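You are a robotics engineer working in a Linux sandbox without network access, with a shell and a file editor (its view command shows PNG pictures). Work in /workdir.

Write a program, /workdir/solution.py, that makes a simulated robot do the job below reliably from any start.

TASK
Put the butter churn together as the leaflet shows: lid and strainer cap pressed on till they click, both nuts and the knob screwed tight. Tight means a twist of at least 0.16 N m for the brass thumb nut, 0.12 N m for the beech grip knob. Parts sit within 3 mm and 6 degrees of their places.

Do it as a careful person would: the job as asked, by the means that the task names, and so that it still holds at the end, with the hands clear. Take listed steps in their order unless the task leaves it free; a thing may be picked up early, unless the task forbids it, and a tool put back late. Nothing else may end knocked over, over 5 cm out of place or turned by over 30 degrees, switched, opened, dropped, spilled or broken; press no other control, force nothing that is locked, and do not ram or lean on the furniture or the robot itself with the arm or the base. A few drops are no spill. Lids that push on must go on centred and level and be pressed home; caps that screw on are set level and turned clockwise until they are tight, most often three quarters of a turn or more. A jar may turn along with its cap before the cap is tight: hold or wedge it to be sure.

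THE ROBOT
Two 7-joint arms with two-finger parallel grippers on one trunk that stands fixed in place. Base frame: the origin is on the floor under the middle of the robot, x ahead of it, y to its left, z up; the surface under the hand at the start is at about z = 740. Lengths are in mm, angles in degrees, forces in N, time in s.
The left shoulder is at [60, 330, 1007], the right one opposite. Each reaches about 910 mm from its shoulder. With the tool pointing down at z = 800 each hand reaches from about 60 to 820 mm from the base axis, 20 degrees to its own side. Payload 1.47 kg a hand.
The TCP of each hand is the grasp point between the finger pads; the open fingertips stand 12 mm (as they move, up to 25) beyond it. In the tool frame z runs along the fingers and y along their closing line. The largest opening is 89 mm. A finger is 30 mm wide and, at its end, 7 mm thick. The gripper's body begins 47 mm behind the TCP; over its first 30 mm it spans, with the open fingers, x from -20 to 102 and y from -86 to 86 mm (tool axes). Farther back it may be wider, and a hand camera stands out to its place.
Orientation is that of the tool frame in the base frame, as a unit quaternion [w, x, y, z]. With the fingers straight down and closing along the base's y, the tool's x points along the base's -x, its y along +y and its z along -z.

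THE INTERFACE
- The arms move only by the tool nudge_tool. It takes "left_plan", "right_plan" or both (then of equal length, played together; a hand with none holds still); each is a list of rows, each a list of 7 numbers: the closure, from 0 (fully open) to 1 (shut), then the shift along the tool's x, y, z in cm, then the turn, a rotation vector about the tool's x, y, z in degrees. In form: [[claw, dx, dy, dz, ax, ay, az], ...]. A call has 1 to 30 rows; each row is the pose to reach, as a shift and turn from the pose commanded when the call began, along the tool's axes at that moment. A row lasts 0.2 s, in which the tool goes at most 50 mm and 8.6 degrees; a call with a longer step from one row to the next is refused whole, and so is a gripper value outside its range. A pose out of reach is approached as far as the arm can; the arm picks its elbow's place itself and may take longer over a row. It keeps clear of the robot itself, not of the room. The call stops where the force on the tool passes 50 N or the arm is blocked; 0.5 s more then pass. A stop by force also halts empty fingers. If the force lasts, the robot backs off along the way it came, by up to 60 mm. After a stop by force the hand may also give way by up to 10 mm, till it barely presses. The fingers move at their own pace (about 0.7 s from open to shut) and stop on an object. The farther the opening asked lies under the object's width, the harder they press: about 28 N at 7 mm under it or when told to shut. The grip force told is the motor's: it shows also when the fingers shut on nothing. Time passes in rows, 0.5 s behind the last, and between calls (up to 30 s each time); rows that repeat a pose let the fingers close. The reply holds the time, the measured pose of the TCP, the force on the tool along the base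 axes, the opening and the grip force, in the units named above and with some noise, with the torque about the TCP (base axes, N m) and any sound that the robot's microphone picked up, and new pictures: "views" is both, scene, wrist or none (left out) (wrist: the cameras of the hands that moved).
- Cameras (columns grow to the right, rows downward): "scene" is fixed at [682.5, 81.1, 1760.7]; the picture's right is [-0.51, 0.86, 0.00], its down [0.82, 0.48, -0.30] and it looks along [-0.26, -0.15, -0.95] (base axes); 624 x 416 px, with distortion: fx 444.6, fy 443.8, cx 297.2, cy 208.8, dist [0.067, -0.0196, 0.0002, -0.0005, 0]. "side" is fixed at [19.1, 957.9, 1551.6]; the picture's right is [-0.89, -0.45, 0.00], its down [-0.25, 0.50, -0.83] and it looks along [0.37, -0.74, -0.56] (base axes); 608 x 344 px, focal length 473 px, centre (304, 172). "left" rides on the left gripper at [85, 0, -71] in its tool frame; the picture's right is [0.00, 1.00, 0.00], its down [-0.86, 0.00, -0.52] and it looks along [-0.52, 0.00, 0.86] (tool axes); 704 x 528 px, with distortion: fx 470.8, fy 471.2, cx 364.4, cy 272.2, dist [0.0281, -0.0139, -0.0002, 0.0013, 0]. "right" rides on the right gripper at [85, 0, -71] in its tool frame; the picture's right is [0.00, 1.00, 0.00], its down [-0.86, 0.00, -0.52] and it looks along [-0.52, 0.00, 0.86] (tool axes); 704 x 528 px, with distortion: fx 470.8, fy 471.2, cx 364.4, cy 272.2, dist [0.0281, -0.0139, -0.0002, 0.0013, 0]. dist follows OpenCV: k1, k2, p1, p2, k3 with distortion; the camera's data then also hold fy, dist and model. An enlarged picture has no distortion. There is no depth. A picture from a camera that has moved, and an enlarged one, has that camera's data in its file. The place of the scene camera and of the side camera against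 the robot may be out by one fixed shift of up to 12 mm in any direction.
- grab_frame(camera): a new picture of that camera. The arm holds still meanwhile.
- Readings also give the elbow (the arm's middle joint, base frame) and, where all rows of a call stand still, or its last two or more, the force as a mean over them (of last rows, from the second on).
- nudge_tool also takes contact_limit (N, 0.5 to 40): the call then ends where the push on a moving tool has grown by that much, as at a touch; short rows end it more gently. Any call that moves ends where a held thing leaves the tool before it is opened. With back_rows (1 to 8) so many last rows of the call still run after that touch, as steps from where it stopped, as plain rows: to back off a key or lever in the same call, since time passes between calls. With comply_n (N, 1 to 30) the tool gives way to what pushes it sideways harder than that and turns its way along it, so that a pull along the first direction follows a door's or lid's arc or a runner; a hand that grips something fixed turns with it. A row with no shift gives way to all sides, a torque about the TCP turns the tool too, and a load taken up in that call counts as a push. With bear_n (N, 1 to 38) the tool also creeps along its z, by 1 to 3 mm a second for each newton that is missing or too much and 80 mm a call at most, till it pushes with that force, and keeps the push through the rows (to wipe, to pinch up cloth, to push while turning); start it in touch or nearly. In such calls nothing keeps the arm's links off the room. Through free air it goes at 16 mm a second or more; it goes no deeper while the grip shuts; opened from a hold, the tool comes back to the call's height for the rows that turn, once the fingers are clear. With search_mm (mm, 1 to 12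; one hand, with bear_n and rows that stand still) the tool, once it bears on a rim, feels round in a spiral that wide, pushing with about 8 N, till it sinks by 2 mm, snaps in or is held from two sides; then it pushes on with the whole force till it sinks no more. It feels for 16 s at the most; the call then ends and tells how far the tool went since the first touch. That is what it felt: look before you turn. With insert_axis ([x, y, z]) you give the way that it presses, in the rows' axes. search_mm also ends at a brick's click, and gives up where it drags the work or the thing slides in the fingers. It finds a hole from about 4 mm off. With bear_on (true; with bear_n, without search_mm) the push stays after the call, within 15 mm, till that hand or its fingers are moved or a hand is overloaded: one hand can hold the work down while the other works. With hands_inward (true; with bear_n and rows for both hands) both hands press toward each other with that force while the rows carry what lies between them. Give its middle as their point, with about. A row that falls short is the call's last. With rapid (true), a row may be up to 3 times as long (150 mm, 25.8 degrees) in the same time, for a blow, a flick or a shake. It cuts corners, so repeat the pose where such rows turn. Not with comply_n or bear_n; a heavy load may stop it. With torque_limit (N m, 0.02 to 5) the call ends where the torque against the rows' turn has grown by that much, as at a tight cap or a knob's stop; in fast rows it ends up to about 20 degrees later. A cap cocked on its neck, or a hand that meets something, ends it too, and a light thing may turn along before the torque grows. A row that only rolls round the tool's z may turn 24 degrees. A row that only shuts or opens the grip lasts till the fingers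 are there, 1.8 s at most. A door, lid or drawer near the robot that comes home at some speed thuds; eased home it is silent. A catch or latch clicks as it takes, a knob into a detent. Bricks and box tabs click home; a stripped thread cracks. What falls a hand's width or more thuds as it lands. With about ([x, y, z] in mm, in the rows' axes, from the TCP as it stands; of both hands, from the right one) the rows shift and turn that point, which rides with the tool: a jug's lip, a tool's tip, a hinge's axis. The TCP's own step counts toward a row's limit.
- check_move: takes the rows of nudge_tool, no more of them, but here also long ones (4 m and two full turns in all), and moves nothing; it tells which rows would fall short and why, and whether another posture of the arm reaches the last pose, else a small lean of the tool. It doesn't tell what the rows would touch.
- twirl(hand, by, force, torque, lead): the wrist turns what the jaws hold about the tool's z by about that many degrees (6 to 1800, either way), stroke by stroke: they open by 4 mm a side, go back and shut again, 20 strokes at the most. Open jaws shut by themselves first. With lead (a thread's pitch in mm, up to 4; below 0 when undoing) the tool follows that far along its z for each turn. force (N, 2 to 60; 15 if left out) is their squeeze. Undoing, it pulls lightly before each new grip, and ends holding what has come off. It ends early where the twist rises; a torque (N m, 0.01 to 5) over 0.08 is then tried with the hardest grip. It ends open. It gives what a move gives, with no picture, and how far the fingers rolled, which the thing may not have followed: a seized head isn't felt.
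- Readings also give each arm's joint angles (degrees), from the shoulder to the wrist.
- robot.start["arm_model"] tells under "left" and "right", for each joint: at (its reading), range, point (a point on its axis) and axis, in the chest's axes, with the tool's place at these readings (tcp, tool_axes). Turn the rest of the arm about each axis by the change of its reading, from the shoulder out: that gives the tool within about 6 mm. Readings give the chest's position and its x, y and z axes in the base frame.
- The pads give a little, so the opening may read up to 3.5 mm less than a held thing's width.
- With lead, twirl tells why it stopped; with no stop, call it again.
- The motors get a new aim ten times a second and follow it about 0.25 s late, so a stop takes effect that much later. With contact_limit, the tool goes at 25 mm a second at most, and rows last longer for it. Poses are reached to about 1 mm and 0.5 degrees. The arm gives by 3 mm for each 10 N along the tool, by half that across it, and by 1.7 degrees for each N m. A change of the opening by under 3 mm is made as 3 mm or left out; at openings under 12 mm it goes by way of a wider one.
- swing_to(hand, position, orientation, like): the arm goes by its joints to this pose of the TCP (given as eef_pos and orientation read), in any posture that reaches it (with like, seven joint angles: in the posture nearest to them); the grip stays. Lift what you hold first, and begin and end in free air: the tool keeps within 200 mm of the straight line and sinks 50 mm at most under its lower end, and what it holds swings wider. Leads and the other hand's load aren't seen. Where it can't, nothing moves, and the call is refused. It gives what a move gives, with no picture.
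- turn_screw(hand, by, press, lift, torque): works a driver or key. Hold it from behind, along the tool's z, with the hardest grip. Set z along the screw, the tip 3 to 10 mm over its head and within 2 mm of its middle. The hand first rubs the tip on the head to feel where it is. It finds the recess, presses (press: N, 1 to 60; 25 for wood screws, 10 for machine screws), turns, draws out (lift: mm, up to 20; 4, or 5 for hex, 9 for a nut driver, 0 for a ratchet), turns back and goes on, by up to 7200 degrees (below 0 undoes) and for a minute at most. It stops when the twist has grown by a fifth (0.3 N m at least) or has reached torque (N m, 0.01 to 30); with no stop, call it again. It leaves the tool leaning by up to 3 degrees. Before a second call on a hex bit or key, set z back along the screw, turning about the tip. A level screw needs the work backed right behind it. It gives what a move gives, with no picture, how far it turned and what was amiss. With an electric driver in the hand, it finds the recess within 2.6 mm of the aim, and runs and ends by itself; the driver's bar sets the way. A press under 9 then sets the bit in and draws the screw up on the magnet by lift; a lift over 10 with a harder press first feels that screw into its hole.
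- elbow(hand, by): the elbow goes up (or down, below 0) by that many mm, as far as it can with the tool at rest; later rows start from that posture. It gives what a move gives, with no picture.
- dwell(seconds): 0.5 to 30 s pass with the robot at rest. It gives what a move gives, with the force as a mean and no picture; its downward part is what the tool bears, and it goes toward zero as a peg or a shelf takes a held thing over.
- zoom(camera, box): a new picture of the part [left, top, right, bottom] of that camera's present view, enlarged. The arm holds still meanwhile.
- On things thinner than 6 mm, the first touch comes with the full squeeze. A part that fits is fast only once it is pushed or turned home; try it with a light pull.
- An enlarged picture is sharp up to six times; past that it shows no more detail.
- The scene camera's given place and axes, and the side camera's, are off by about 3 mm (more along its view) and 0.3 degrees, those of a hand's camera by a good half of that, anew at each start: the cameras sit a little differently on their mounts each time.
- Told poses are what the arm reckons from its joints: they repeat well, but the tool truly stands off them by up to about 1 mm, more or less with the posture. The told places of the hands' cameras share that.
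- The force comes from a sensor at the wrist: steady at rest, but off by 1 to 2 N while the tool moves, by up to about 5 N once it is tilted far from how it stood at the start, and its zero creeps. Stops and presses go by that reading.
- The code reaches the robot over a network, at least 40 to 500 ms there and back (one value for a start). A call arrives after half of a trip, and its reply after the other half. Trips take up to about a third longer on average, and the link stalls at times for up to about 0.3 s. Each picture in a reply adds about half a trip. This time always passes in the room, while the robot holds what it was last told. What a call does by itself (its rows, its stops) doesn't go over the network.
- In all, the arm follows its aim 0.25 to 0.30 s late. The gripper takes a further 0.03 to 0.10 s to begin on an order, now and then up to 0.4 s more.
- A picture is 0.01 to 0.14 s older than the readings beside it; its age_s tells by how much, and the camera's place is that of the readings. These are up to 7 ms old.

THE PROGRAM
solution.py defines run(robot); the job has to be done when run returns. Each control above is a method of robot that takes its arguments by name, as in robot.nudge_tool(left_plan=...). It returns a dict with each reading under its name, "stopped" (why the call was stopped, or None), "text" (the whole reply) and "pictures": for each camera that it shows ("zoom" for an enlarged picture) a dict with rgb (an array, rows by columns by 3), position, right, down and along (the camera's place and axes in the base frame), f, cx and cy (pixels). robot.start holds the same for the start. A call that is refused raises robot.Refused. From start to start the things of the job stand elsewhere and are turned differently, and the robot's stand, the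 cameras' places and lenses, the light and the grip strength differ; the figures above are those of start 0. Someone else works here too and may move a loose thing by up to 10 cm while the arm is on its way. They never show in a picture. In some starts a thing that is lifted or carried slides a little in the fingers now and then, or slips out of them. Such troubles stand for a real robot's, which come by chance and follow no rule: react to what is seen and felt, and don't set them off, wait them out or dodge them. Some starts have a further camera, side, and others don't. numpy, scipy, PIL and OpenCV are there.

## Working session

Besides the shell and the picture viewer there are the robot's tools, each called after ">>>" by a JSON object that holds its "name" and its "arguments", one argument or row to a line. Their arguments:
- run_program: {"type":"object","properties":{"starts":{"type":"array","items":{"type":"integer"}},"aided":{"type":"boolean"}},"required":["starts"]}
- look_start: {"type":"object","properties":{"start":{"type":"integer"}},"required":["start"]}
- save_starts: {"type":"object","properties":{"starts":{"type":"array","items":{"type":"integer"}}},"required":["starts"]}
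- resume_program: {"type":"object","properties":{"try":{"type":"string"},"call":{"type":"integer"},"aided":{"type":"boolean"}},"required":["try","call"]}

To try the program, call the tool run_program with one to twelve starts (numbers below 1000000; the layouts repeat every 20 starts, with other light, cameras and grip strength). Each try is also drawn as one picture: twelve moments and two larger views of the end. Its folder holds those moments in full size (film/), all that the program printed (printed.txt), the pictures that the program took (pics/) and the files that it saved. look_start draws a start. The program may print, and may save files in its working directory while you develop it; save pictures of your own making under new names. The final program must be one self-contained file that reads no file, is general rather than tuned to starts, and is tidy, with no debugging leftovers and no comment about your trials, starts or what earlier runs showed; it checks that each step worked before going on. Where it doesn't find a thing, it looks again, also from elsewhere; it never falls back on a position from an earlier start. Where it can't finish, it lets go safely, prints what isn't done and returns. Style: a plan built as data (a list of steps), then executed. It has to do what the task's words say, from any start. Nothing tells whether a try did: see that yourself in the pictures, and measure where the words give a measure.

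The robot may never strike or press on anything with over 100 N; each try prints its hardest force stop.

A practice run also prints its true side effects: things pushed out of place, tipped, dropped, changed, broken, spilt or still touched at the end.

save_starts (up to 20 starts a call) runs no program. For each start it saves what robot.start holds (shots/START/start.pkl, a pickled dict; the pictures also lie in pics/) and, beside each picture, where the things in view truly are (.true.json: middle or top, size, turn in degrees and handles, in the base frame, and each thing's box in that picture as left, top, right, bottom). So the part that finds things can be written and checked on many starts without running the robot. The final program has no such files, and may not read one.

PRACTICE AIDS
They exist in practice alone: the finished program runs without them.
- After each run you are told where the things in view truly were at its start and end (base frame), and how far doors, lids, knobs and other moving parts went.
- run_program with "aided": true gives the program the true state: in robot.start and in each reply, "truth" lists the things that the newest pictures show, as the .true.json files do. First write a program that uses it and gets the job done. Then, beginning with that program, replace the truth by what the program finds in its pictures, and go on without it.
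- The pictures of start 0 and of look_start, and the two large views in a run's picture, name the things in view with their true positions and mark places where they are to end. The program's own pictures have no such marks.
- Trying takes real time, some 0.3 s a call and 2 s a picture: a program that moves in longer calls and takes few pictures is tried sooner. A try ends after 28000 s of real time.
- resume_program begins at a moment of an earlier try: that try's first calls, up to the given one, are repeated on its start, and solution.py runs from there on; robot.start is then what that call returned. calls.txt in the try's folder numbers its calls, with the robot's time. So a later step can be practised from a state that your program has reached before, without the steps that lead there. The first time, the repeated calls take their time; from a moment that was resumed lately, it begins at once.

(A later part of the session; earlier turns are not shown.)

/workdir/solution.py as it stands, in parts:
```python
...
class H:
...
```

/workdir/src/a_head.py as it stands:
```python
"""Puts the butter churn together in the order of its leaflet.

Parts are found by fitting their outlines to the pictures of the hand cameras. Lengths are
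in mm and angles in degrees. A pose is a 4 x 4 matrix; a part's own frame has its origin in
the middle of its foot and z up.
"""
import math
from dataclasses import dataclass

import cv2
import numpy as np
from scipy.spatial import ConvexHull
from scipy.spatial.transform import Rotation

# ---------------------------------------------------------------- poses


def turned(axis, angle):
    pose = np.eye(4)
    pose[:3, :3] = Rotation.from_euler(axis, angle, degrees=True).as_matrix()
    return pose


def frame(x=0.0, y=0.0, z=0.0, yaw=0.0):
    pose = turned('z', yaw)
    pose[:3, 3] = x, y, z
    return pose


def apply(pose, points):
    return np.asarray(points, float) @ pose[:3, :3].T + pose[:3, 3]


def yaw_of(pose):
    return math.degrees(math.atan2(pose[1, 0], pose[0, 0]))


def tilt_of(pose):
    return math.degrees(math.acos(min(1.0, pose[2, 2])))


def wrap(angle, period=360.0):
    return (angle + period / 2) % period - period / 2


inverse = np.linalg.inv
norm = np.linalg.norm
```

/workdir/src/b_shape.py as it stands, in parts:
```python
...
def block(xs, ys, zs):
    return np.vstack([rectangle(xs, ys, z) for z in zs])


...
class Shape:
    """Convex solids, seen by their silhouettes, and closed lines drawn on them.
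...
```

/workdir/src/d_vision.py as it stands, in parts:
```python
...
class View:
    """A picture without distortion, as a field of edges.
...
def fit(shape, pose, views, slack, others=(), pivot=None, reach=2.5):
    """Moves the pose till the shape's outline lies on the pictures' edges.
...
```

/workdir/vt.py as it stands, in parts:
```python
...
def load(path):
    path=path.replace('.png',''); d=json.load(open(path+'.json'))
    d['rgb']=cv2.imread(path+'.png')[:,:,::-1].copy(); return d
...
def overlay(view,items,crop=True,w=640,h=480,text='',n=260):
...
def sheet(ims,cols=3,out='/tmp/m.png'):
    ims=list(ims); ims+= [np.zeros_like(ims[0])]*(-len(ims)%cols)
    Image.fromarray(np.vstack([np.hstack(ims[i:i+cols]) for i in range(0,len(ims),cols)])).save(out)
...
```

View /tmp/m.png

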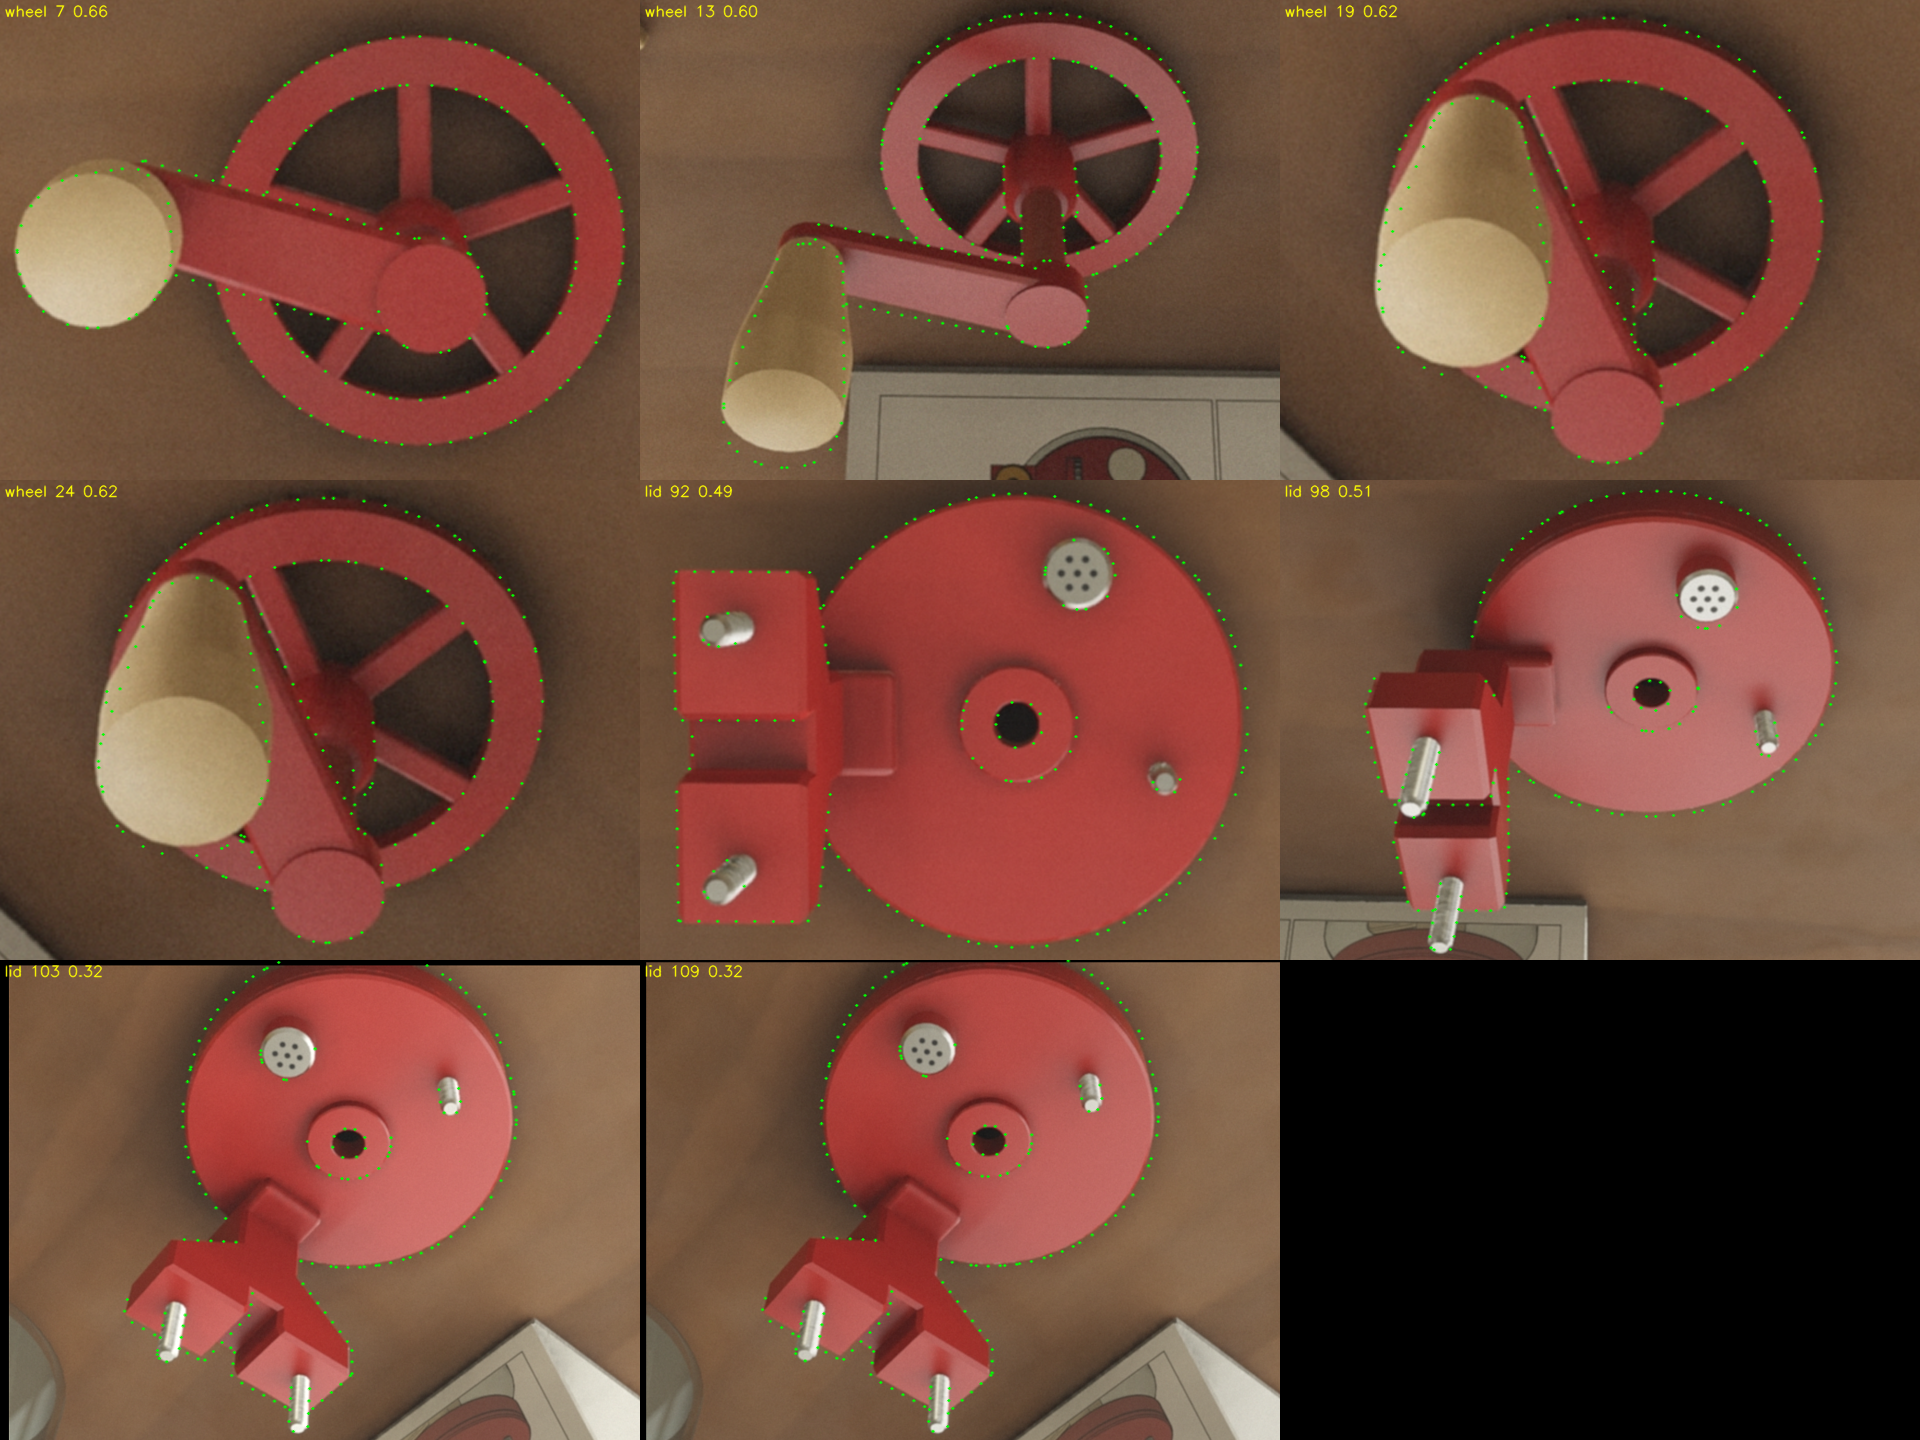

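```bash
cd /workdir
cat > /tmp/t2.py <<'EOF'
exec(open('/workdir/vt.py').read())
for s in range(20):
    L={}
    for f in glob.glob('shots/%d/pics/*.true.json'%s):
        d=json.load(open(f)); d=d['things'] if isinstance(d,dict) else d
        for t in d: L[(t['name'],tuple(t['centre']))]=t
    o=''
    for k in ('leaflet','glass churn jar','crank wheel','brass washer','red churn lid'):
        for t in L.values():
            if t['name']==k: o+=' %s %s %d'%(k[-5:],[int(x) for x in t['centre'][:2]],t['yaw'])+(' %s'%t['size'] if k=='leaflet' else '')
    print(s,o)
EOF
python3 /tmp/t2.py
```

```text
0  n jar [532, 14] -103 wheel [615, -184] -106 asher [582, -298] -59 n lid [594, 211] -90
1  aflet [765, -37] -91 [420.0, 193.0, 265.0] n jar [523, 17] -96 wheel [526, -146] -94 asher [533, -271] -84 n lid [628, 283] -89
2  n jar [510, 39] -95 wheel [610, -161] -94 asher [694, -306] -67 n lid [628, 244] -91
3  n jar [519, 27] -104 wheel [636, -176] -94 asher [629, -327] -78 n lid [614, 208] -80
4  n jar [481, 15] -92 wheel [565, -127] -112 asher [607, -257] -105 n lid [625, 304] -90
5  n jar [462, 33] -92 wheel [628, -144] -68 asher [616, -301] -98 n lid [596, 242] -98
6  n jar [522, -12] -74 wheel [620, -201] -75 asher [737, -295] -80 n lid [611, 233] -115
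7  n jar [512, 25] -62 wheel [603, -167] -74 asher [614, -311] -110 n lid [614, 217] -82
8  n jar [477, 34] -81 wheel [610, -169] -59 asher [639, -344] -65 n lid [596, 190] -80
9  aflet [826, 97] -78 [420.0, 193.0, 265.0] n jar [478, 3] -90 wheel [621, -122] -80 asher [647, -302] -82 n lid [609, 221] -91
10  n jar [490, 26] -88 wheel [604, -132] -73 asher [622, -249] -102 n lid [629, 220] -83
11  n jar [530, 54] -110 wheel [655, -114] -99 asher [559, -300] -105 n lid [613, 224] -93
12  n jar [492, -12] -68 wheel [610, -186] -82 asher [578, -342] -51 n lid [620, 263] -92
13  n jar [472, 1] -102 wheel [612, -99] -71 asher [568, -307] -75 n lid [608, 239] -86
14  n jar [539, 22] -68 wheel [520, -130] -91 asher [662, -297] -70 n lid [621, 202] -95
15  n jar [483, 38] -60 wheel [565, -119] -82 asher [513, -335] -72 n lid [615, 227] -103
16  n jar [542, 25] -96 wheel [619, -204] -81 asher [639, -344] -54 n lid [635, 275] -90
17  n jar [486, 7] -78 wheel [634, -108] -105 asher [502, -362] -55 n lid [606, 162] -83
18  n jar [516, 3] -110 wheel [625, -166] -126 asher [673, -317] -118 n lid [608, 218] -80
19  n jar [487, 5] -114 wheel [641, -104] -61 asher [635, -294] -105 n lid [632, 222] -90
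```

```bash
cd /workdir; cat > /tmp/t3.py <<'EOF'
exec(open('/workdir/vt.py').read())
import pickle
def fingers(w,e):
    S=[]
    for s in (1,-1):
        S+=[block((-15,15),sorted((s*w/2,s*(w/2+7))),(e-38,e))]
    return Shape(S,period=360)
def tool(r,h):
    q=r[h+'_orientation']; T=np.eye(4); T[:3,:3]=Rotation.from_quat([*q[1:],q[0]]).as_matrix(); T[:3,3]=r[h+'_eef_pos']; return T
ims=[]
for s,h in ((5,'right'),(11,'right')):
    r=pickle.load(open('shots/%d/start.pkl'%s,'rb')); v=View(r['pictures'][h]); T=tool(r,h)
    q,sc=fit(fingers(88.8,12.2),T,[v],[2,2,2,.2,.2,.2]); print((inverse(T)@q)[:3,3],sc)
    v.rgb=255*(v.rgb/255)**0.6
    o=overlay(v,[(fingers(88.8,12.2),q)],crop=False,w=1760,h=1320)
    ims.append(np.hstack([o[780:,:620],o[780:,-560:]]))
sheet(ims,1)
EOF
python3 /tmp/t3.py
```

```text
[ 0.16 -1.68 -0.8 ] 0.28867342652454775
[ 0.38 -0.04 -3.42] 0.4839396088716884
```

View /tmp/m.png

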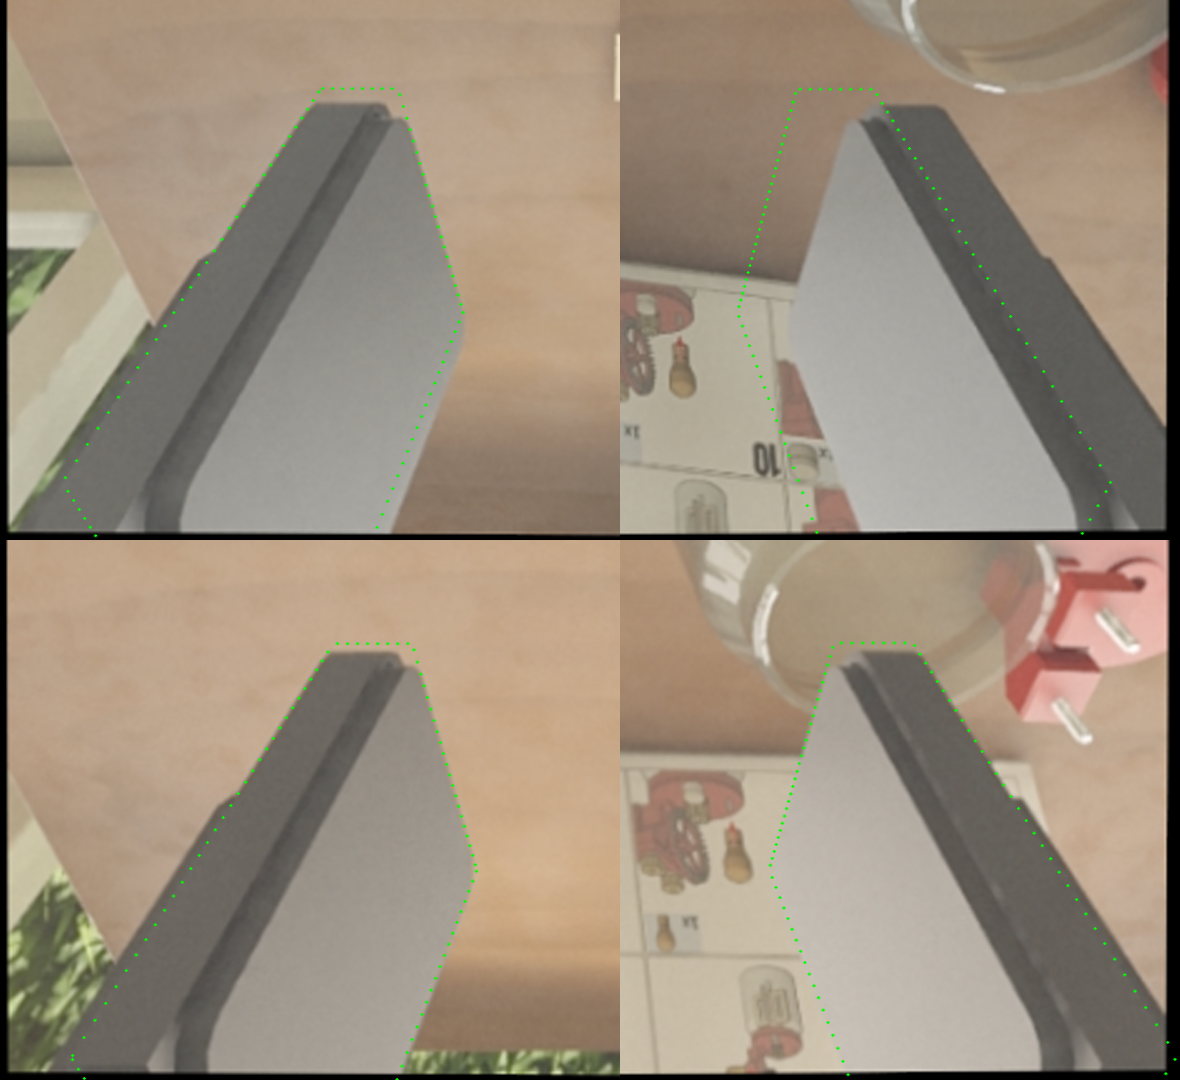

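```bash
cd /workdir; cat > src/e_hand.py <<'EOF'
# ---------------------------------------------------------------- hands

DOWN = np.diag([-1.0, 1, -1, 1])
FULL_OPENING = 89.0
CAMERA_OUT, CAMERA_UP = 85.0, 71.0


class Trouble(Exception):
    """Something did not go as it should."""


class Slipped(Trouble):
    """The held part has left the fingers."""


def tool_pose(stance):
    """A stance is x, y, z of the TCP, the hand's yaw, and its lean about the closing line."""
    return frame(*stance[:4]) @ turned('y', stance[4]) @ DOWN


def tip_reach(opening):
    """How far the fingertips stand beyond the TCP."""
    return float(np.interp(opening, [8, 16, 26, 36, 50, 70, 88.8], [25, 25.1, 24.9, 24.2, 22.7, 18.5, 12.2]))


class Hand:
    def __init__(self, robot, side, readings):
        self.robot, self.side, self.readings = robot, side, readings
        self.closure = 1 - self.opening / FULL_OPENING
        self.wrist_sense = 1 if side == 'right' else -1
        self.yaw_offset = yaw_of(self.pose @ DOWN) + self.roll
        self.camera_fix = np.eye(4)

    # What the hand reads

    def reading(self, name):
        return np.array(self.readings[f'{self.side}_{name}'], float)

    @property
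    def opening(self):
        return float(self.reading('gripper_width'))

    @property
    def roll(self):
        """The wrist's angle; it grows as the hand turns clockwise, seen from behind."""
        return self.wrist_sense * self.reading('joint angles')[6]

    @property
    def pose(self):
        pose = frame(*self.reading('eef_pos'))
        pose[:3, :3] = Rotation.from_quat(np.roll(self.reading('orientation'), -1)).as_matrix()
        return pose

    @property
    def stance(self):
        pose, rough = self.pose, self.yaw_offset - self.roll
        yaw = rough + wrap(math.degrees(math.atan2(-pose[0, 1], pose[1, 1])) - rough)
        rest = frame(yaw=-yaw) @ pose @ DOWN
        return np.array([*pose[:3, 3], yaw, math.degrees(math.atan2(rest[0, 2], rest[2, 2]))])

    # Moves

    def call(self, control, **arguments):
        reply = getattr(self.robot, control)(**arguments)
        self.readings.update(reply)
        return reply

    def play(self, rows, **options):
        """Plays rows of shifts (mm) and turns. Gives why they were stopped, if they were."""
        plan = [[self.closure, *(float(v) / 10 for v in row[:3]), *map(float, row[3:])] for row in rows]
        stopped = self.call('nudge_tool', **{f'{self.side}_plan': plan}, **options)['stopped']
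        if stopped and 'held thing' in stopped:
            raise Slipped('the part slipped out of the fingers')
        return stopped

    def go(self, goal, pace=40.0, **options):
        """Goes straight to the stance, by pace mm a row. Gives why it was stopped, if it was."""
        way = np.asarray(goal, float) - self.stance
        count = max(1, math.ceil(max(norm(way[:3]) / pace, norm(way[3:]) / 7.8)))
        path = np.linspace(goal - way, goal, count + 1)[1:]
        for leg in np.array_split(path, math.ceil(max(count / 29, norm(way[3:]) / 160))):
            steps = inverse(self.pose) @ np.array([tool_pose(stance) for stance in leg])
            turns = Rotation.from_matrix(steps[:, :3, :3]).as_rotvec(degrees=True)
            stopped = self.play(np.hstack([steps[:, :3, 3], turns]), **options)
            if stopped:
                return stopped
            miss = np.abs(self.stance - leg[-1])
            if not options and miss.max() > 12:
                return 'the pose is out of reach'
        return None

    def move(self, goal, pace=40.0):
        stopped = self.go(np.asarray(goal, float), pace)
        if stopped:
            raise Trouble(f'the {self.side} hand was stopped: {stopped}')

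    def set_opening(self, opening):
        self.closure = float(np.clip(1 - opening / FULL_OPENING, 0, 1))
        self.play([[0] * 6] * 2)

    # Pictures

    def view(self, reply, camera):
        picture = dict(reply['pictures'][camera])
        fix = self.pose @ self.camera_fix @ inverse(self.pose)
        picture['position'] = apply(fix, picture['position'])
        for axis in ('right', 'down', 'along'):
            picture[axis] = fix[:3, :3] @ np.asarray(picture[axis], float)
        return View(picture)

EOF
cat > /tmp/ds.py <<'EOF'

import json
NAMES={'glass churn jar':'jar','beech dasher':'dasher','brass washer':'washer','brass pinion':'pinion','crank wheel':'wheel','red bearing bar':'bar','red churn lid':'lid','brass thumb nut':'nut','white strainer cap':'cap','beech grip knob':'knob','washer rest':'rest','dasher block':'block','leaflet':'leaflet'}
def tpose(t):
    k=NAMES[t['name']]; off={'lid':5.5,'wheel':11.5}.get(k,0); a=np.radians(t['yaw'])
    return k,frame(t['centre'][0]-off*np.cos(a),t['centre'][1]-off*np.sin(a),t['foot_top_z'][0],t['yaw'])
def things(r):
    t=r['truth']; return t['things'] if isinstance(t,dict) else t
def run(robot):
    import pickle
    R=dict(robot.start); H={s:Hand(robot,s,R) for s in ('left','right')}
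    T={}
    for t in things(robot.start): k,p=tpose(t); T[k]=p
    log=[]
    def keep(h,r,cam,kind):
        log.append(dict(side=h.side,kind=kind,tool=h.pose,pic=r['pictures'][cam],truth=[tpose(t) for t in things(r)],opening=h.opening))
    for side,kinds,yaws in (('left',['jar','dasher','lid','cap','knob'],[0,90,180,270]),('right',['wheel','washer','nut','pinion','bar'],[0,-90,-180,-270])):
        h=H[side]; home=h.stance
        sg=1 if side=='left' else -1
        for y in (110,260):
            h.move([470,sg*y,1110,0,0]); r=h.call('grab_frame',camera=side); keep(h,r,side,'survey')
            for t in things(r): k,p=tpose(t); T[k]=p
        for yaw,lean in [(y,0) for y in yaws]+[(yaws[3],-30),(yaws[1],-30)]:
            for k in kinds:
                sh=SHAPES[k]; top=T[k][2,3]+sh.corners[:,2].max()
                z=max(top+75,890)
                if lean: z=max(z,950)
                mid=apply(T[k],sh.middle); st=np.array([mid[0],mid[1],z,yaw,lean])
                if lean: st[:3]=mid-tool_pose(st)[:3,2]*(z-mid[2])/0.866
                cur=h.stance; up=cur.copy(); up[2]=max(1010,cur[2]); h.move(up); up=st.copy(); up[2]=max(1010,z)
                try: h.move(up); h.move(st)
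                except Trouble as e: print(k,yaw,e); continue
                cam=h.pose@np.array([[0,-.8563,-.5165,85],[1,0,0,0],[0,-.5165,.8563,-71],[0,0,0,1]])
                c=apply(inverse(cam),apply(T[k],sh.corners)); uv=c[:,:2]/c[:,2:]*470.8+(364.4,272.2)
                m=(uv.min(0)+uv.max(0))/2; b=max((np.ptp(uv,axis=0)/2*(0.75,1)).max()+18,44)
                b=min(b,264); m=np.clip(m,(b*4/3,b),(704-b*4/3,528-b))
                r=h.call('zoom',camera=side,box=[int(m[0]-b*4/3),int(m[1]-b),int(m[0]+b*4/3),int(m[1]+b)]); keep(h,r,'zoom',k)
        up=h.stance; up[2]=1060; h.move(up); h.move([400,sg*330,1080,0,0])
    pickle.dump(log,open('ds.pkl','wb')); print(R['clock'])
EOF
cat src/{a_head,b_shape,c_models,d_vision,e_hand}.py /tmp/ds.py > solution.py
```

```text
(no output)
```

>>> {"name": "run_program", "arguments": {
  "starts": [2,7,15],
  "aided": true
}}

```text
start 2: the program ran to its end; ended at 331 s after 253 calls; force stops 0; side effects: none; picture: runs/022_start2/film.png
truly, at the start (base frame, mm): glass churn jar middle [510.0, 39.0, 811.0], turned -95.0 degrees; beech dasher middle [493.0, 227.0, 828.0], turned -95.0 degrees; brass washer middle [694.0, -306.0, 755.0], turned -67.0 degrees; brass pinion middle [479.0, -148.0, 748.0], turned -83.0 degrees; crank wheel middle [610.0, -161.0, 795.0], turned -94.0 degrees; red bearing bar middle [382.0, -207.0, 749.0], turned 14.0 degrees; red churn lid middle [628.0, 244.0, 786.0], turned -91.0 degrees; brass thumb nut middle [450.0, -292.0, 748.0], turned -107.0 degrees; brass thumb nut middle [475.0, -341.0, 748.0], turned -61.0 degrees; white strainer cap middle [558.0, 362.0, 748.0], turned -72.0 degrees; beech grip knob middle [387.0, 365.0, 768.0], turned -94.0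 degrees; dasher block middle [493.0, 227.0, 753.0], turned -115.0 degrees
truly, at the end (base frame, mm): glass churn jar middle [510.0, 39.0, 811.0], turned -95.0 degrees; beech dasher middle [493.0, 227.0, 828.0], turned -95.0 degrees; brass washer middle [694.0, -306.0, 755.0], turned -67.0 degrees; brass pinion middle [479.0, -148.0, 748.0], turned -83.0 degrees; crank wheel middle [610.0, -161.0, 795.0], turned -94.0 degrees; red bearing bar middle [382.0, -207.0, 749.0], turned 14.0 degrees; red churn lid middle [628.0, 244.0, 786.0], turned -91.0 degrees; brass thumb nut middle [450.0, -292.0, 748.0], turned -107.0 degrees; brass thumb nut middle [475.0, -341.0, 748.0], turned -61.0 degrees; white strainer cap middle [558.0, 362.0, 748.0], turned -72.0 degrees; beech grip knob middle [387.0, 365.0, 768.0], turned -94.0 degrees; dasher block middle [493.0, 227.0, 753.0], turned -115.0 degrees; washer rest middle [694.0, -306.0, 747.0], turned -67.0 degrees
jar 90 the left hand was stopped: the pose is out of reach
331.3

start 7: the program ran to its end; ended at 325 s after 250 calls; force stops 0; side effects: none; picture: runs/022_start7/film.png
truly, at the start (base frame, mm): glass churn jar middle [512.0, 25.0, 811.0], turned -62.0 degrees; beech dasher middle [427.0, 218.0, 828.0], turned -54.0 degrees; brass washer middle [614.0, -311.0, 755.0], turned -110.0 degrees; brass pinion middle [416.0, -173.0, 748.0], turned -51.0 degrees; crank wheel middle [603.0, -167.0, 795.0], turned -74.0 degrees; red bearing bar middle [440.0, -288.0, 749.0], turned 33.0 degrees; red churn lid middle [614.0, 217.0, 786.0], turned -82.0 degrees; brass thumb nut middle [483.0, -202.0, 748.0], turned -114.0 degrees; brass thumb nut middle [553.0, -308.0, 748.0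], turned -104.0 degrees; white strainer cap middle [422.0, 350.0, 748.0], turned -108.0 degrees; beech grip knob middle [588.0, 382.0, 768.0], turned -116.0 degrees; dasher block middle [427.0, 218.0, 753.0], turned -74.0 degrees; washer rest middle [614.0, -311.0, 747.0], turned -110.0 degrees
truly, at the end (base frame, mm): glass churn jar middle [512.0, 25.0, 811.0], turned -62.0 degrees; beech dasher middle [427.0, 218.0, 828.0], turned -54.0 degrees; brass washer middle [614.0, -311.0, 755.0], turned -110.0 degrees; brass pinion middle [416.0, -173.0, 748.0], turned -51.0 degrees; crank wheel middle [603.0, -167.0, 795.0], turned -74.0 degrees; red bearing bar middle [440.0, -288.0, 749.0], turned 33.0 degrees; red churn lid middle [614.0, 217.0, 786.0], turned -82.0 degrees; brass thumb nut middle [483.0, -202.0, 748.0], turned -114.0 degrees; brass thumb nut middle [553.0, -308.0, 748.0], turned -104.0 degrees; white strainer cap middle [422.0, 350.0, 748.0], turned -108.0 degrees; beech grip knob middle [588.0, 382.0, 768.0], turned -116.0 degrees; dasher block middle [427.0, 218.0, 753.0], turned -74.0 degrees; washer rest middle [614.0, -311.0, 747.0], turned -110.0 degrees
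jar 90 the left hand was stopped: the pose is out of reach
lid 90 the left hand was stopped: the pose is out of reach
324.5

start 15: the program crashed; ended at 291 s after 247 calls; force stops 0; side effects: none; picture: runs/022_start15/film.png
truly, at the start (base frame, mm): glass churn jar middle [483.0, 38.0, 811.0], turned -60.0 degrees; beech dasher middle [380.0, 205.0, 828.0], turned -46.0 degrees; brass washer middle [513.0, -335.0, 755.0], turned -72.0 degrees; brass pinion middle [468.0, -94.0, 748.0], turned -85.0 degrees; crank wheel middle [565.0, -119.0, 795.0], turned -82.0 degrees; red bearing bar middle [374.0, -104.0, 749.0], turned -27.0 degrees; red churn lid middle [615.0, 227.0, 786.0], turned -103.0 degrees; brass thumb nut middle [646.0, -205.0, 748.0], turned -100.0 degrees; brass thumb nut middle [563.0, -263.0, 748.0], turned -87.0 degrees; white strainer cap middle [419.0, 294.0, 748.0], turned -125.0 degrees; beech grip knob middle [497.0, 219.0, 768.0], turned -117.0 degrees; dasher block middle [380.0, 205.0, 753.0], turned -66.0 degrees; washer rest middle [513.0, -335.0, 747.0], turned -72.0 degrees
truly, at the end (base frame, mm): glass churn jar middle [483.0, 38.0, 811.0], turned -60.0 degrees; beech dasher middle [380.0, 205.0, 828.0], turned -46.0 degrees; brass washer middle [513.0, -335.0, 755.0], turned -72.0 degrees; brass pinion middle [468.0, -94.0, 748.0], turned -85.0 degrees; crank wheel middle [565.0, -119.0, 795.0], turned -82.0 degrees; red bearing bar middle [374.0, -104.0, 749.0], turned -27.0 degrees; red churn lid middle [615.0, 227.0, 786.0], turned -103.0 degrees; brass thumb nut middle [646.0, -205.0, 748.0], turned -100.0 degrees; brass thumb nut middle [563.0, -263.0, 748.0], turned -87.0 degrees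; white strainer cap middle [419.0, 294.0, 748.0], turned -125.0 degrees; beech grip knob middle [497.0, 219.0, 768.0], turned -117.0 degrees; dasher block middle [380.0, 205.0, 753.0], turned -66.0 degrees; washer rest middle [513.0, -335.0, 747.0], turned -72.0 degrees; leaflet middle [845.0, -41.0, 873.0], turned -101.0 degrees
wheel -90 the right hand was stopped: the pose is out of reach
pinion -90 the right hand was stopped: the pose is out of reach
bar -90 the right hand was stopped: the pose is out of reach
Traceback (most recent call last):
  File "solution.py", line 479, in run
    up=h.stance; up[2]=1060; h.move(up); h.move([400,sg*330,1080,0,0])
                             ~~~~~~^^^^
  File "solution.py", line 426, in move
    raise Trouble(f'the {self.side} hand was stopped: {stopped}')
<run_path>.Trouble: the right hand was stopped: the pose is out of reach
```

```bash
cd /workdir; ls runs | tail -3; ls -la runs/022*
```

```text
022_start15
022_start2
022_start7
runs/022_start15:
total 1568
drwxr-xr-x  4 agent agent    4096 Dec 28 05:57 .
drwxr-xr-x 25 agent agent    4096 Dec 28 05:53 ..
-rw-r--r--  1 agent agent    5137 Jan  1  1970 calls.txt
drwxr-xr-x  2 agent agent    4096 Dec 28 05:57 film
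-rw-r--r--  1 agent agent 1549491 Jan  1  1970 film.png
drwxr-xr-x  2 agent agent    4096 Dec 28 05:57 pics
-rw-r--r--  1 agent agent     769 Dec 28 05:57 printed.txt
-rw-r--r--  1 agent agent   22443 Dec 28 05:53 solution.py

runs/022_start2:
total 69980
drwxr-xr-x  4 agent agent     4096 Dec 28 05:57 .
drwxr-xr-x 25 agent agent     4096 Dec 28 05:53 ..
-rw-r--r--  1 agent agent     5266 Jan  1  1970 calls.txt
-rw-r--r--  1 agent agent 70053233 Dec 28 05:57 ds.pkl
drwxr-xr-x  2 agent agent     4096 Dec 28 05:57 film
-rw-r--r--  1 agent agent  1551368 Jan  1  1970 film.png
drwxr-xr-x  2 agent agent     4096 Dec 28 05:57 pics
-rw-r--r--  1 agent agent       65 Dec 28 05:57 printed.txt
-rw-r--r--  1 agent agent    22443 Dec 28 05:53 solution.py

runs/022_start7:
total 68912
drwxr-xr-x  4 agent agent     4096 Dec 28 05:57 .
drwxr-xr-x 25 agent agent     4096 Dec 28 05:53 ..
-rw-r--r--  1 agent agent     5213 Jan  1  1970 calls.txt
-rw-r--r--  1 agent agent 68945403 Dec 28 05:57 ds.pkl
drwxr-xr-x  2 agent agent     4096 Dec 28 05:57 film
-rw-r--r--  1 agent agent  1564207 Jan  1  1970 film.png
drwxr-xr-x  2 agent agent     4096 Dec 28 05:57 pics
-rw-r--r--  1 agent agent      124 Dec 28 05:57 printed.txt
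-rw-r--r--  1 agent agent    22443 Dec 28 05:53 solution.py
```

```bash
cd /workdir; python3 - <<'EOF'
s=open('/tmp/ds.py').read()
s=s.replace("                r=h.call('zoom'","                if 0: r=h.call('zoom'")
s=s.replace("except Trouble as e: print(k,yaw,e); continue","except Trouble as e: print(k,yaw,lean,'from',cur.round(),'to',up.round(),'at',h.stance.round(),h.reading('joint angles'),h.reading('elbow'),extra(R)); continue")
s=s.replace("    pickle.dump(log,open('ds.pkl','wb')); print","    print").replace("        up=h.stance; up[2]=1060; h.move(up); h.move([400,sg*330,1080,0,0])","""        up=h.stance; up[2]=1060
        try: h.move(up); h.move([400,sg*330,1080,0,0])
        except Trouble: print('end',h.stance.round(),h.reading('joint angles'),extra(R))""")
s+='''
def extra(r): return [l[:400] for l in r['text'].split('\\n') if not l.startswith(('clock','left_','right_','chest','truth'))]
'''
open('/tmp/ds2.py','w').write(s)
EOF
cat src/{a_head,b_shape,c_models,d_vision,e_hand}.py /tmp/ds2.py > solution.py
```

```text
(no output)
```

>>> {"name": "run_program", "arguments": {
  "starts": [7,15],
  "aided": true
}}

```text
start 7: the program ran to its end; ended at 306 s after 192 calls; force stops 0; side effects: none; picture: runs/023_start7/film.png
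truly, at the start (base frame, mm): glass churn jar middle [512.0, 25.0, 811.0], turned -62.0 degrees; beech dasher middle [427.0, 218.0, 828.0], turned -54.0 degrees; brass washer middle [614.0, -311.0, 755.0], turned -110.0 degrees; brass pinion middle [416.0, -173.0, 748.0], turned -51.0 degrees; crank wheel middle [603.0, -167.0, 795.0], turned -74.0 degrees; red bearing bar middle [440.0, -288.0, 749.0], turned 33.0 degrees; red churn lid middle [614.0, 217.0, 786.0], turned -82.0 degrees; brass thumb nut middle [483.0, -202.0, 748.0], turned -114.0 degrees; brass thumb nut middle [553.0, -308.0, 748.0], turned -104.0 degrees; white strainer cap middle [422.0, 350.0, 748.0], turned -108.0 degrees; beech grip knob middle [588.0, 382.0, 768.0], turned -116.0 degrees; dasher block middle [427.0, 218.0, 753.0], turned -74.0 degrees; washer rest middle [614.0, -311.0, 747.0], turned -110.0 degrees
truly, at the end (base frame, mm): glass churn jar middle [512.0, 25.0, 811.0], turned -62.0 degrees; beech dasher middle [427.0, 218.0, 828.0], turned -54.0 degrees; brass washer middle [614.0, -311.0, 755.0], turned -110.0 degrees; brass pinion middle [416.0, -173.0, 748.0], turned -51.0 degrees; crank wheel middle [603.0, -167.0, 795.0], turned -74.0 degrees; red bearing bar middle [440.0, -288.0, 749.0], turned 33.0 degrees; red churn lid middle [614.0, 217.0, 786.0], turned -82.0 degrees; brass thumb nut middle [483.0, -202.0, 748.0], turned -114.0 degrees; brass thumb nut middle [553.0, -308.0, 748.0], turned -104.0 degrees; white strainer cap middle [422.0, 350.0, 748.0], turned -108.0 degrees; beech grip knob middle [588.0, 382.0, 768.0], turned -116.0 degrees; dasher block middle [427.0, 218.0, 753.0], turned -74.0 degrees; washer rest middle [614.0, -311.0, 747.0],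 turned -110.0 degrees
jar 90 -30 from [588. 488. 951. 270. -30.] to [ 512.  -58. 1010.   90.  -30.] at [ 538.  129. 1010.  152.  -30.] [175.3 -62.8 -93.9  46.9 -56.  133.9  22.1] [ 326.1  298.9 1137.9] ['left hand out of reach, approached as far as the arm can: row 4 (row 4: joint 1 at its end (1 is at the shoulder); short by 6.0 mm and 2.0 degrees)', "left joints allow a turn about the tool's z of: [200.0, -150.0]"]
lid 90 -30 from [426. 134. 986.  90. -30.] to [ 613.  128. 1010.   90.  -30.] at [ 601.  129. 1009.   90.  -30.] [175.8 -62.1 -90.7  59.6 -84.  127.9 -40. ] [ 321.9  297.  1144.1] ['left hand out of reach, approached as far as the arm can: row 5 (row 5: joint 1 at its end (1 is at the shoulder); short by 13.0 mm and 0.0 degrees)', "left joints allow a turn about the tool's z of: [130.0, -210.0]"]
305.8

start 15: the program ran to its end; ended at 274 s after 190 calls; force stops 0; side effects: none; picture: runs/023_start15/film.png
truly, at the start (base frame, mm): glass churn jar middle [483.0, 38.0, 811.0], turned -60.0 degrees; beech dasher middle [380.0, 205.0, 828.0], turned -46.0 degrees; brass washer middle [513.0, -335.0, 755.0], turned -72.0 degrees; brass pinion middle [468.0, -94.0, 748.0], turned -85.0 degrees; crank wheel middle [565.0, -119.0, 795.0], turned -82.0 degrees; red bearing bar middle [374.0, -104.0, 749.0], turned -27.0 degrees; red churn lid middle [615.0, 227.0, 786.0], turned -103.0 degrees; brass thumb nut middle [646.0, -205.0, 748.0], turned -100.0 degrees; brass thumb nut middle [563.0, -263.0, 748.0], turned -87.0 degrees; white strainer cap middle [419.0, 294.0, 748.0], turned -125.0 degrees; beech grip knob middle [497.0, 219.0, 768.0], turned -117.0 degrees; dasher block middle [380.0, 205.0, 753.0], turned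 -66.0 degrees; washer rest middle [513.0, -335.0, 747.0], turned -72.0 degrees
truly, at the end (base frame, mm): glass churn jar middle [483.0, 38.0, 811.0], turned -60.0 degrees; beech dasher middle [380.0, 205.0, 828.0], turned -46.0 degrees; brass washer middle [513.0, -335.0, 755.0], turned -72.0 degrees; brass pinion middle [468.0, -94.0, 748.0], turned -85.0 degrees; crank wheel middle [565.0, -119.0, 795.0], turned -82.0 degrees; red bearing bar middle [374.0, -104.0, 749.0], turned -27.0 degrees; red churn lid middle [615.0, 227.0, 786.0], turned -103.0 degrees; brass thumb nut middle [646.0, -205.0, 748.0], turned -100.0 degrees; brass thumb nut middle [563.0, -263.0, 748.0], turned -87.0 degrees; white strainer cap middle [419.0, 294.0, 748.0], turned -125.0 degrees; beech grip knob middle [497.0, 219.0, 768.0], turned -117.0 degrees; dasher block middle [380.0, 205.0, 753.0], turned -66.0 degrees; leaflet middle [845.0, -41.0, 873.0], turned -101.0 degrees; washer rest middle [513.0, -335.0, 747.0], turned -72.0 degrees
wheel -90 -30 from [ 374. -219.  949. -270.  -30.] to [ 563.  -20. 1010.  -90.  -30.] at [ 502.  -86. 1010. -149.  -30.] [175.4 -62.7 -91.1  54.3 -52.1 131.9  29. ] [ 324.1 -298.3 1140.1] ['right hand out of reach, approached as far as the arm can: row 5 (row 5: joint 1 at its end (1 is at the shoulder); short by 11.0 mm and 7.0 degrees)', "right joints allow a turn about the tool's z of: [150.0, -200.0]"]
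pinion -90 -30 from [ 563. -146.  950.  -90.  -30.] to [ 468.   23. 1010.  -90.  -30.] at [ 521.  -72. 1010.  -90.  -30.] [175.3 -55.5 -93.1  72.4 -69.  124.7 -25.5] [ 305.9 -298.  1170.8] ['right hand out of reach, approached as far as the arm can: row 3 (row 3: joint 1 at its end (1 is at the shoulder); short by 31.0 mm and 0.0 degrees)', "right joints allow a turn about the tool's z of: [200.0, -150.0]"]
bar -90 -30 from [ 521.  -72. 1010.  -90.  -30.] to [ 374.   12. 1010.  -90.  -30.] at [ 513.  -68. 1010.  -90.  -30.] [175.5 -54.  -94.6  72.9 -66.2 123.8 -25.1] [ 303.1 -296.  1175.9] ['right hand out of reach, approached as far as the arm can: row 1 (row 1: joint 1 at its end (1 is at the shoulder); short by 24.0 mm and 1.0 degrees)', "right joints allow a turn about the tool's z of: [200.0, -150.0]"]
end [ 512.  -70. 1022.  -91.  -29.] [175.4 -51.8 -95.6  72.3 -64.5 123.5 -25.7] ['right hand out of reach, approached as far as the arm can: row 1 (row 1: joint 1 at its end (1 is at the shoulder); short by 13.0 mm and 0.0 degrees)', "right joints allow a turn about the tool's z of: [200.0, -150.0]"]
273.6
```

```bash
cd /workdir
cat > /tmp/t4.py <<'EOF'

def extra(r): return [l[:300] for l in r['text'].split('\n') if not l.startswith(('clock','left_','right_','chest','truth','left joints','right joints'))]
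def run(robot):
    R=dict(robot.start); H={s:Hand(robot,s,R) for s in ('left','right')}
    H['right'].move([430,-330,1100,0,0])
    for side,sg in (('left',1),('right',-1)):
        h=H[side]
        def rep(tag): print(side[0],tag,h.stance.round().astype(int).tolist(),h.reading('joint angles').round().astype(int).tolist(),h.reading('elbow').round().astype(int).tolist(),R['clock'],extra(R))
        h.move([520,sg*250,1120,0,0]); rep('before')
        j=h.reading('joint angles'); like=[j[0]-180,-j[1],j[2]+180,*j[3:]]
        try: h.call('swing_to',hand=side,position=R[side+'_eef_pos'],orientation=R[side+'_orientation'],like=[float(x) for x in like])
        except robot.Refused as e: print('refused',e)
        rep('after')
        for st in ([380,200,1050,0,0],[340,60,1050,90,0],[380,360,1050,0,0],[380,360,1050,180,0],[540,-70,1050,0,0],[540,-70,1050,270,0],[460,-70,1050,90,0],[730,340,1000,180,0],[400,330,1080,0,0],[540,60,1000,270,-45],[540,140,1000,90,90],[500,0,1000,0,0]):
            st=np.array(st,float)*(1,sg,1,sg,1); s=h.go(st); rep(s or '')
        for k in range(2):
            for d in (-160,160):
                a=d-h.roll; n=math.ceil(abs(a)/23.5); h.play([[0,0,0,0,0,a*i/n] for i in range(1,n+1)]); rep('roll')
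        h.go(np.array([430,sg*330,1100,sg*90,0.]))
EOF
cat src/{a_head,b_shape,c_models,d_vision,e_hand}.py /tmp/t4.py > solution.py
```

```text
(no output)
```

>>> {"name": "run_program", "arguments": {
  "starts": [7],
  "aided": true
}}

```text
start 7: the program ran to its end; ended at 181 s after 54 calls; force stops 0; side effects: none; picture: runs/024_start7/film.png
truly, at the start (base frame, mm): glass churn jar middle [512.0, 25.0, 811.0], turned -62.0 degrees; beech dasher middle [427.0, 218.0, 828.0], turned -54.0 degrees; brass washer middle [614.0, -311.0, 755.0], turned -110.0 degrees; brass pinion middle [416.0, -173.0, 748.0], turned -51.0 degrees; crank wheel middle [603.0, -167.0, 795.0], turned -74.0 degrees; red bearing bar middle [440.0, -288.0, 749.0], turned 33.0 degrees; red churn lid middle [614.0, 217.0, 786.0], turned -82.0 degrees; brass thumb nut middle [483.0, -202.0, 748.0], turned -114.0 degrees; brass thumb nut middle [553.0, -308.0, 748.0], turned -104.0 degrees; white strainer cap middle [422.0, 350.0, 748.0], turned -108.0 degrees; beech grip knob middle [588.0, 382.0, 768.0], turned -116.0 degrees; dasher block middle [427.0, 218.0, 753.0], turned -74.0 degrees; washer rest middle [614.0, -311.0, 747.0], turned -110.0 degrees
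truly, at the end (base frame, mm): glass churn jar middle [512.0, 25.0, 811.0], turned -62.0 degrees; beech dasher middle [427.0, 218.0, 828.0], turned -54.0 degrees; brass washer middle [614.0, -311.0, 755.0], turned -110.0 degrees; brass pinion middle [416.0, -173.0, 748.0], turned -51.0 degrees; crank wheel middle [603.0, -167.0, 795.0], turned -74.0 degrees; red bearing bar middle [440.0, -288.0, 749.0], turned 33.0 degrees; red churn lid middle [614.0, 217.0, 786.0], turned -82.0 degrees; brass thumb nut middle [483.0, -202.0, 748.0], turned -114.0 degrees; brass thumb nut middle [553.0, -308.0, 748.0], turned -104.0 degrees; white strainer cap middle [422.0, 350.0, 748.0], turned -108.0 degrees; beech grip knob middle [588.0, 382.0, 768.0], turned -116.0 degrees; dasher block middle [427.0, 218.0, 753.0], turned -74.0 degrees; washer rest middle [614.0, -311.0, 747.0], turned -110.0 degrees
56, 1209] 36.4 []
l  [460, -70, 1051, 90, 0] [60, 19, -18, 80, 6, 82, -48] [146, 217, 1269] 42.8 []
l  [730, 339, 1001, 180, 0] [12, 51, -34, 41, 26, 93, -10] [316, 305, 1157] 46.9 []
l  [400, 329, 1079, 0, 0] [37, -32, -28, 124, -14, 85, -165] [-16, 418, 1281] 54.0 []
l  [540, 60, 1001, 270, -45] [23, 6, -8, 114, 53, 60, 77] [141, 304, 1292] 62.5 []
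l  [539, 139, 1000, 90, 90] [105, -97, -90, 125, -11, 40, -83] [185, 598, 971] 69.8 []
l  [501, 0, 1000, 0, 0] [158, -53, -88, 89, -52, 92, -111] [295, 366, 1187] 73.8 []
l roll [501, 0, 1000, 271, 0] [167, -26, -118, 92, -23, 76, 143] [216, 319, 1260] 77.1 []
l roll [500, 0, 1000, -33, 0] [160, -65, -77, 88, -65, 102, -138] [323, 369, 1141] 80.4 []
l roll [500, 0, 1000, 266, 0] [166, -27, -116, 92, -25, 77, 140] [221, 321, 1257] 83.7 []
l roll [501, 1, 1000, -34, 0] [160, -65, -77, 88, -65, 102, -140] [323, 370, 1140] 87.0 []
r before [520, -251, 1120, 0, 0] [102, -16, -80, 93, -16, 90, -158] [125, -389, 1291] 93.2 []
r after [520, -251, 1120, 0, 0] [-77, 19, 101, 93, -18, 91, -156] [129, -400, 1288] 98.4 []
r  [380, -200, 1050, 0, 0] [-100, 39, 137, 127, -26, 85, -132] [69, -490, 1258] 100.3 []
r  [340, -61, 1051, -90, 0] [-105, 20, 153, 121, -9, 78, -38] [69, -389, 1299] 103.4 []
r  [380, -360, 1048, 0, 0] [-104, 64, 133, 128, -42, 101, -140] [38, -579, 1169] 106.5 []
r  [380, -360, 1050, -180, 0] [-144, 37, 150, 131, -18, 83, 13] [-39, -435, 1268] 112.7 []
r  [540, 70, 1049, 0, 0] [-123, -37, 148, 56, 19, 92, -149] [198, -166, 1214] 118.9 []
r  [540, 70, 1050, -270, 0] [-109, -49, 111, 54, 46, 100, 111] [181, -126, 1187] 127.4 []
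r  [460, 70, 1051, -90, 0] [-98, -24, 131, 80, 18, 84, -56] [121, -185, 1260] 133.7 []
r  [728, -342, 997, -180, 0] [-162, -56, 125, 41, 43, 97, -14] [319, -291, 1147] 137.1 []
r  [399, -330, 1080, 0, 0] [-118, 42, 138, 122, -26, 91, -153] [12, -491, 1253] 143.5 []
r  [540, -61, 1000, -270, -45] [-121, -10, 132, 113, 59, 65, 73] [136, -278, 1290] 152.3 []
r  [540, -140, 1001, -90, 90] [-75, 110, 94, 124, -29, 45, -70] [184, -583, 910] 159.7 []
r  [500, 0, 1000, 0, 0] [-21, 59, 98, 89, -59, 97, -108] [309, -370, 1165] 163.8 []
r roll [500, -1, 1000, 52, 0] [-20, 64, 102, 88, -64, 101, -158] [321, -371, 1144] 165.1 []
r roll [500, 0, 999, -266, 0] [-11, 24, 58, 93, -21, 75, 137] [209, -313, 1264] 168.6 []
r roll [500, 0, 1000, 31, 0] [-21, 62, 101, 89, -62, 100, -138] [317, -371, 1151] 171.9 []
r roll [500, 0, 999, -267, 0] [-11, 24, 58, 93, -21, 75, 138] [209, -313, 1264] 175.2 []
```

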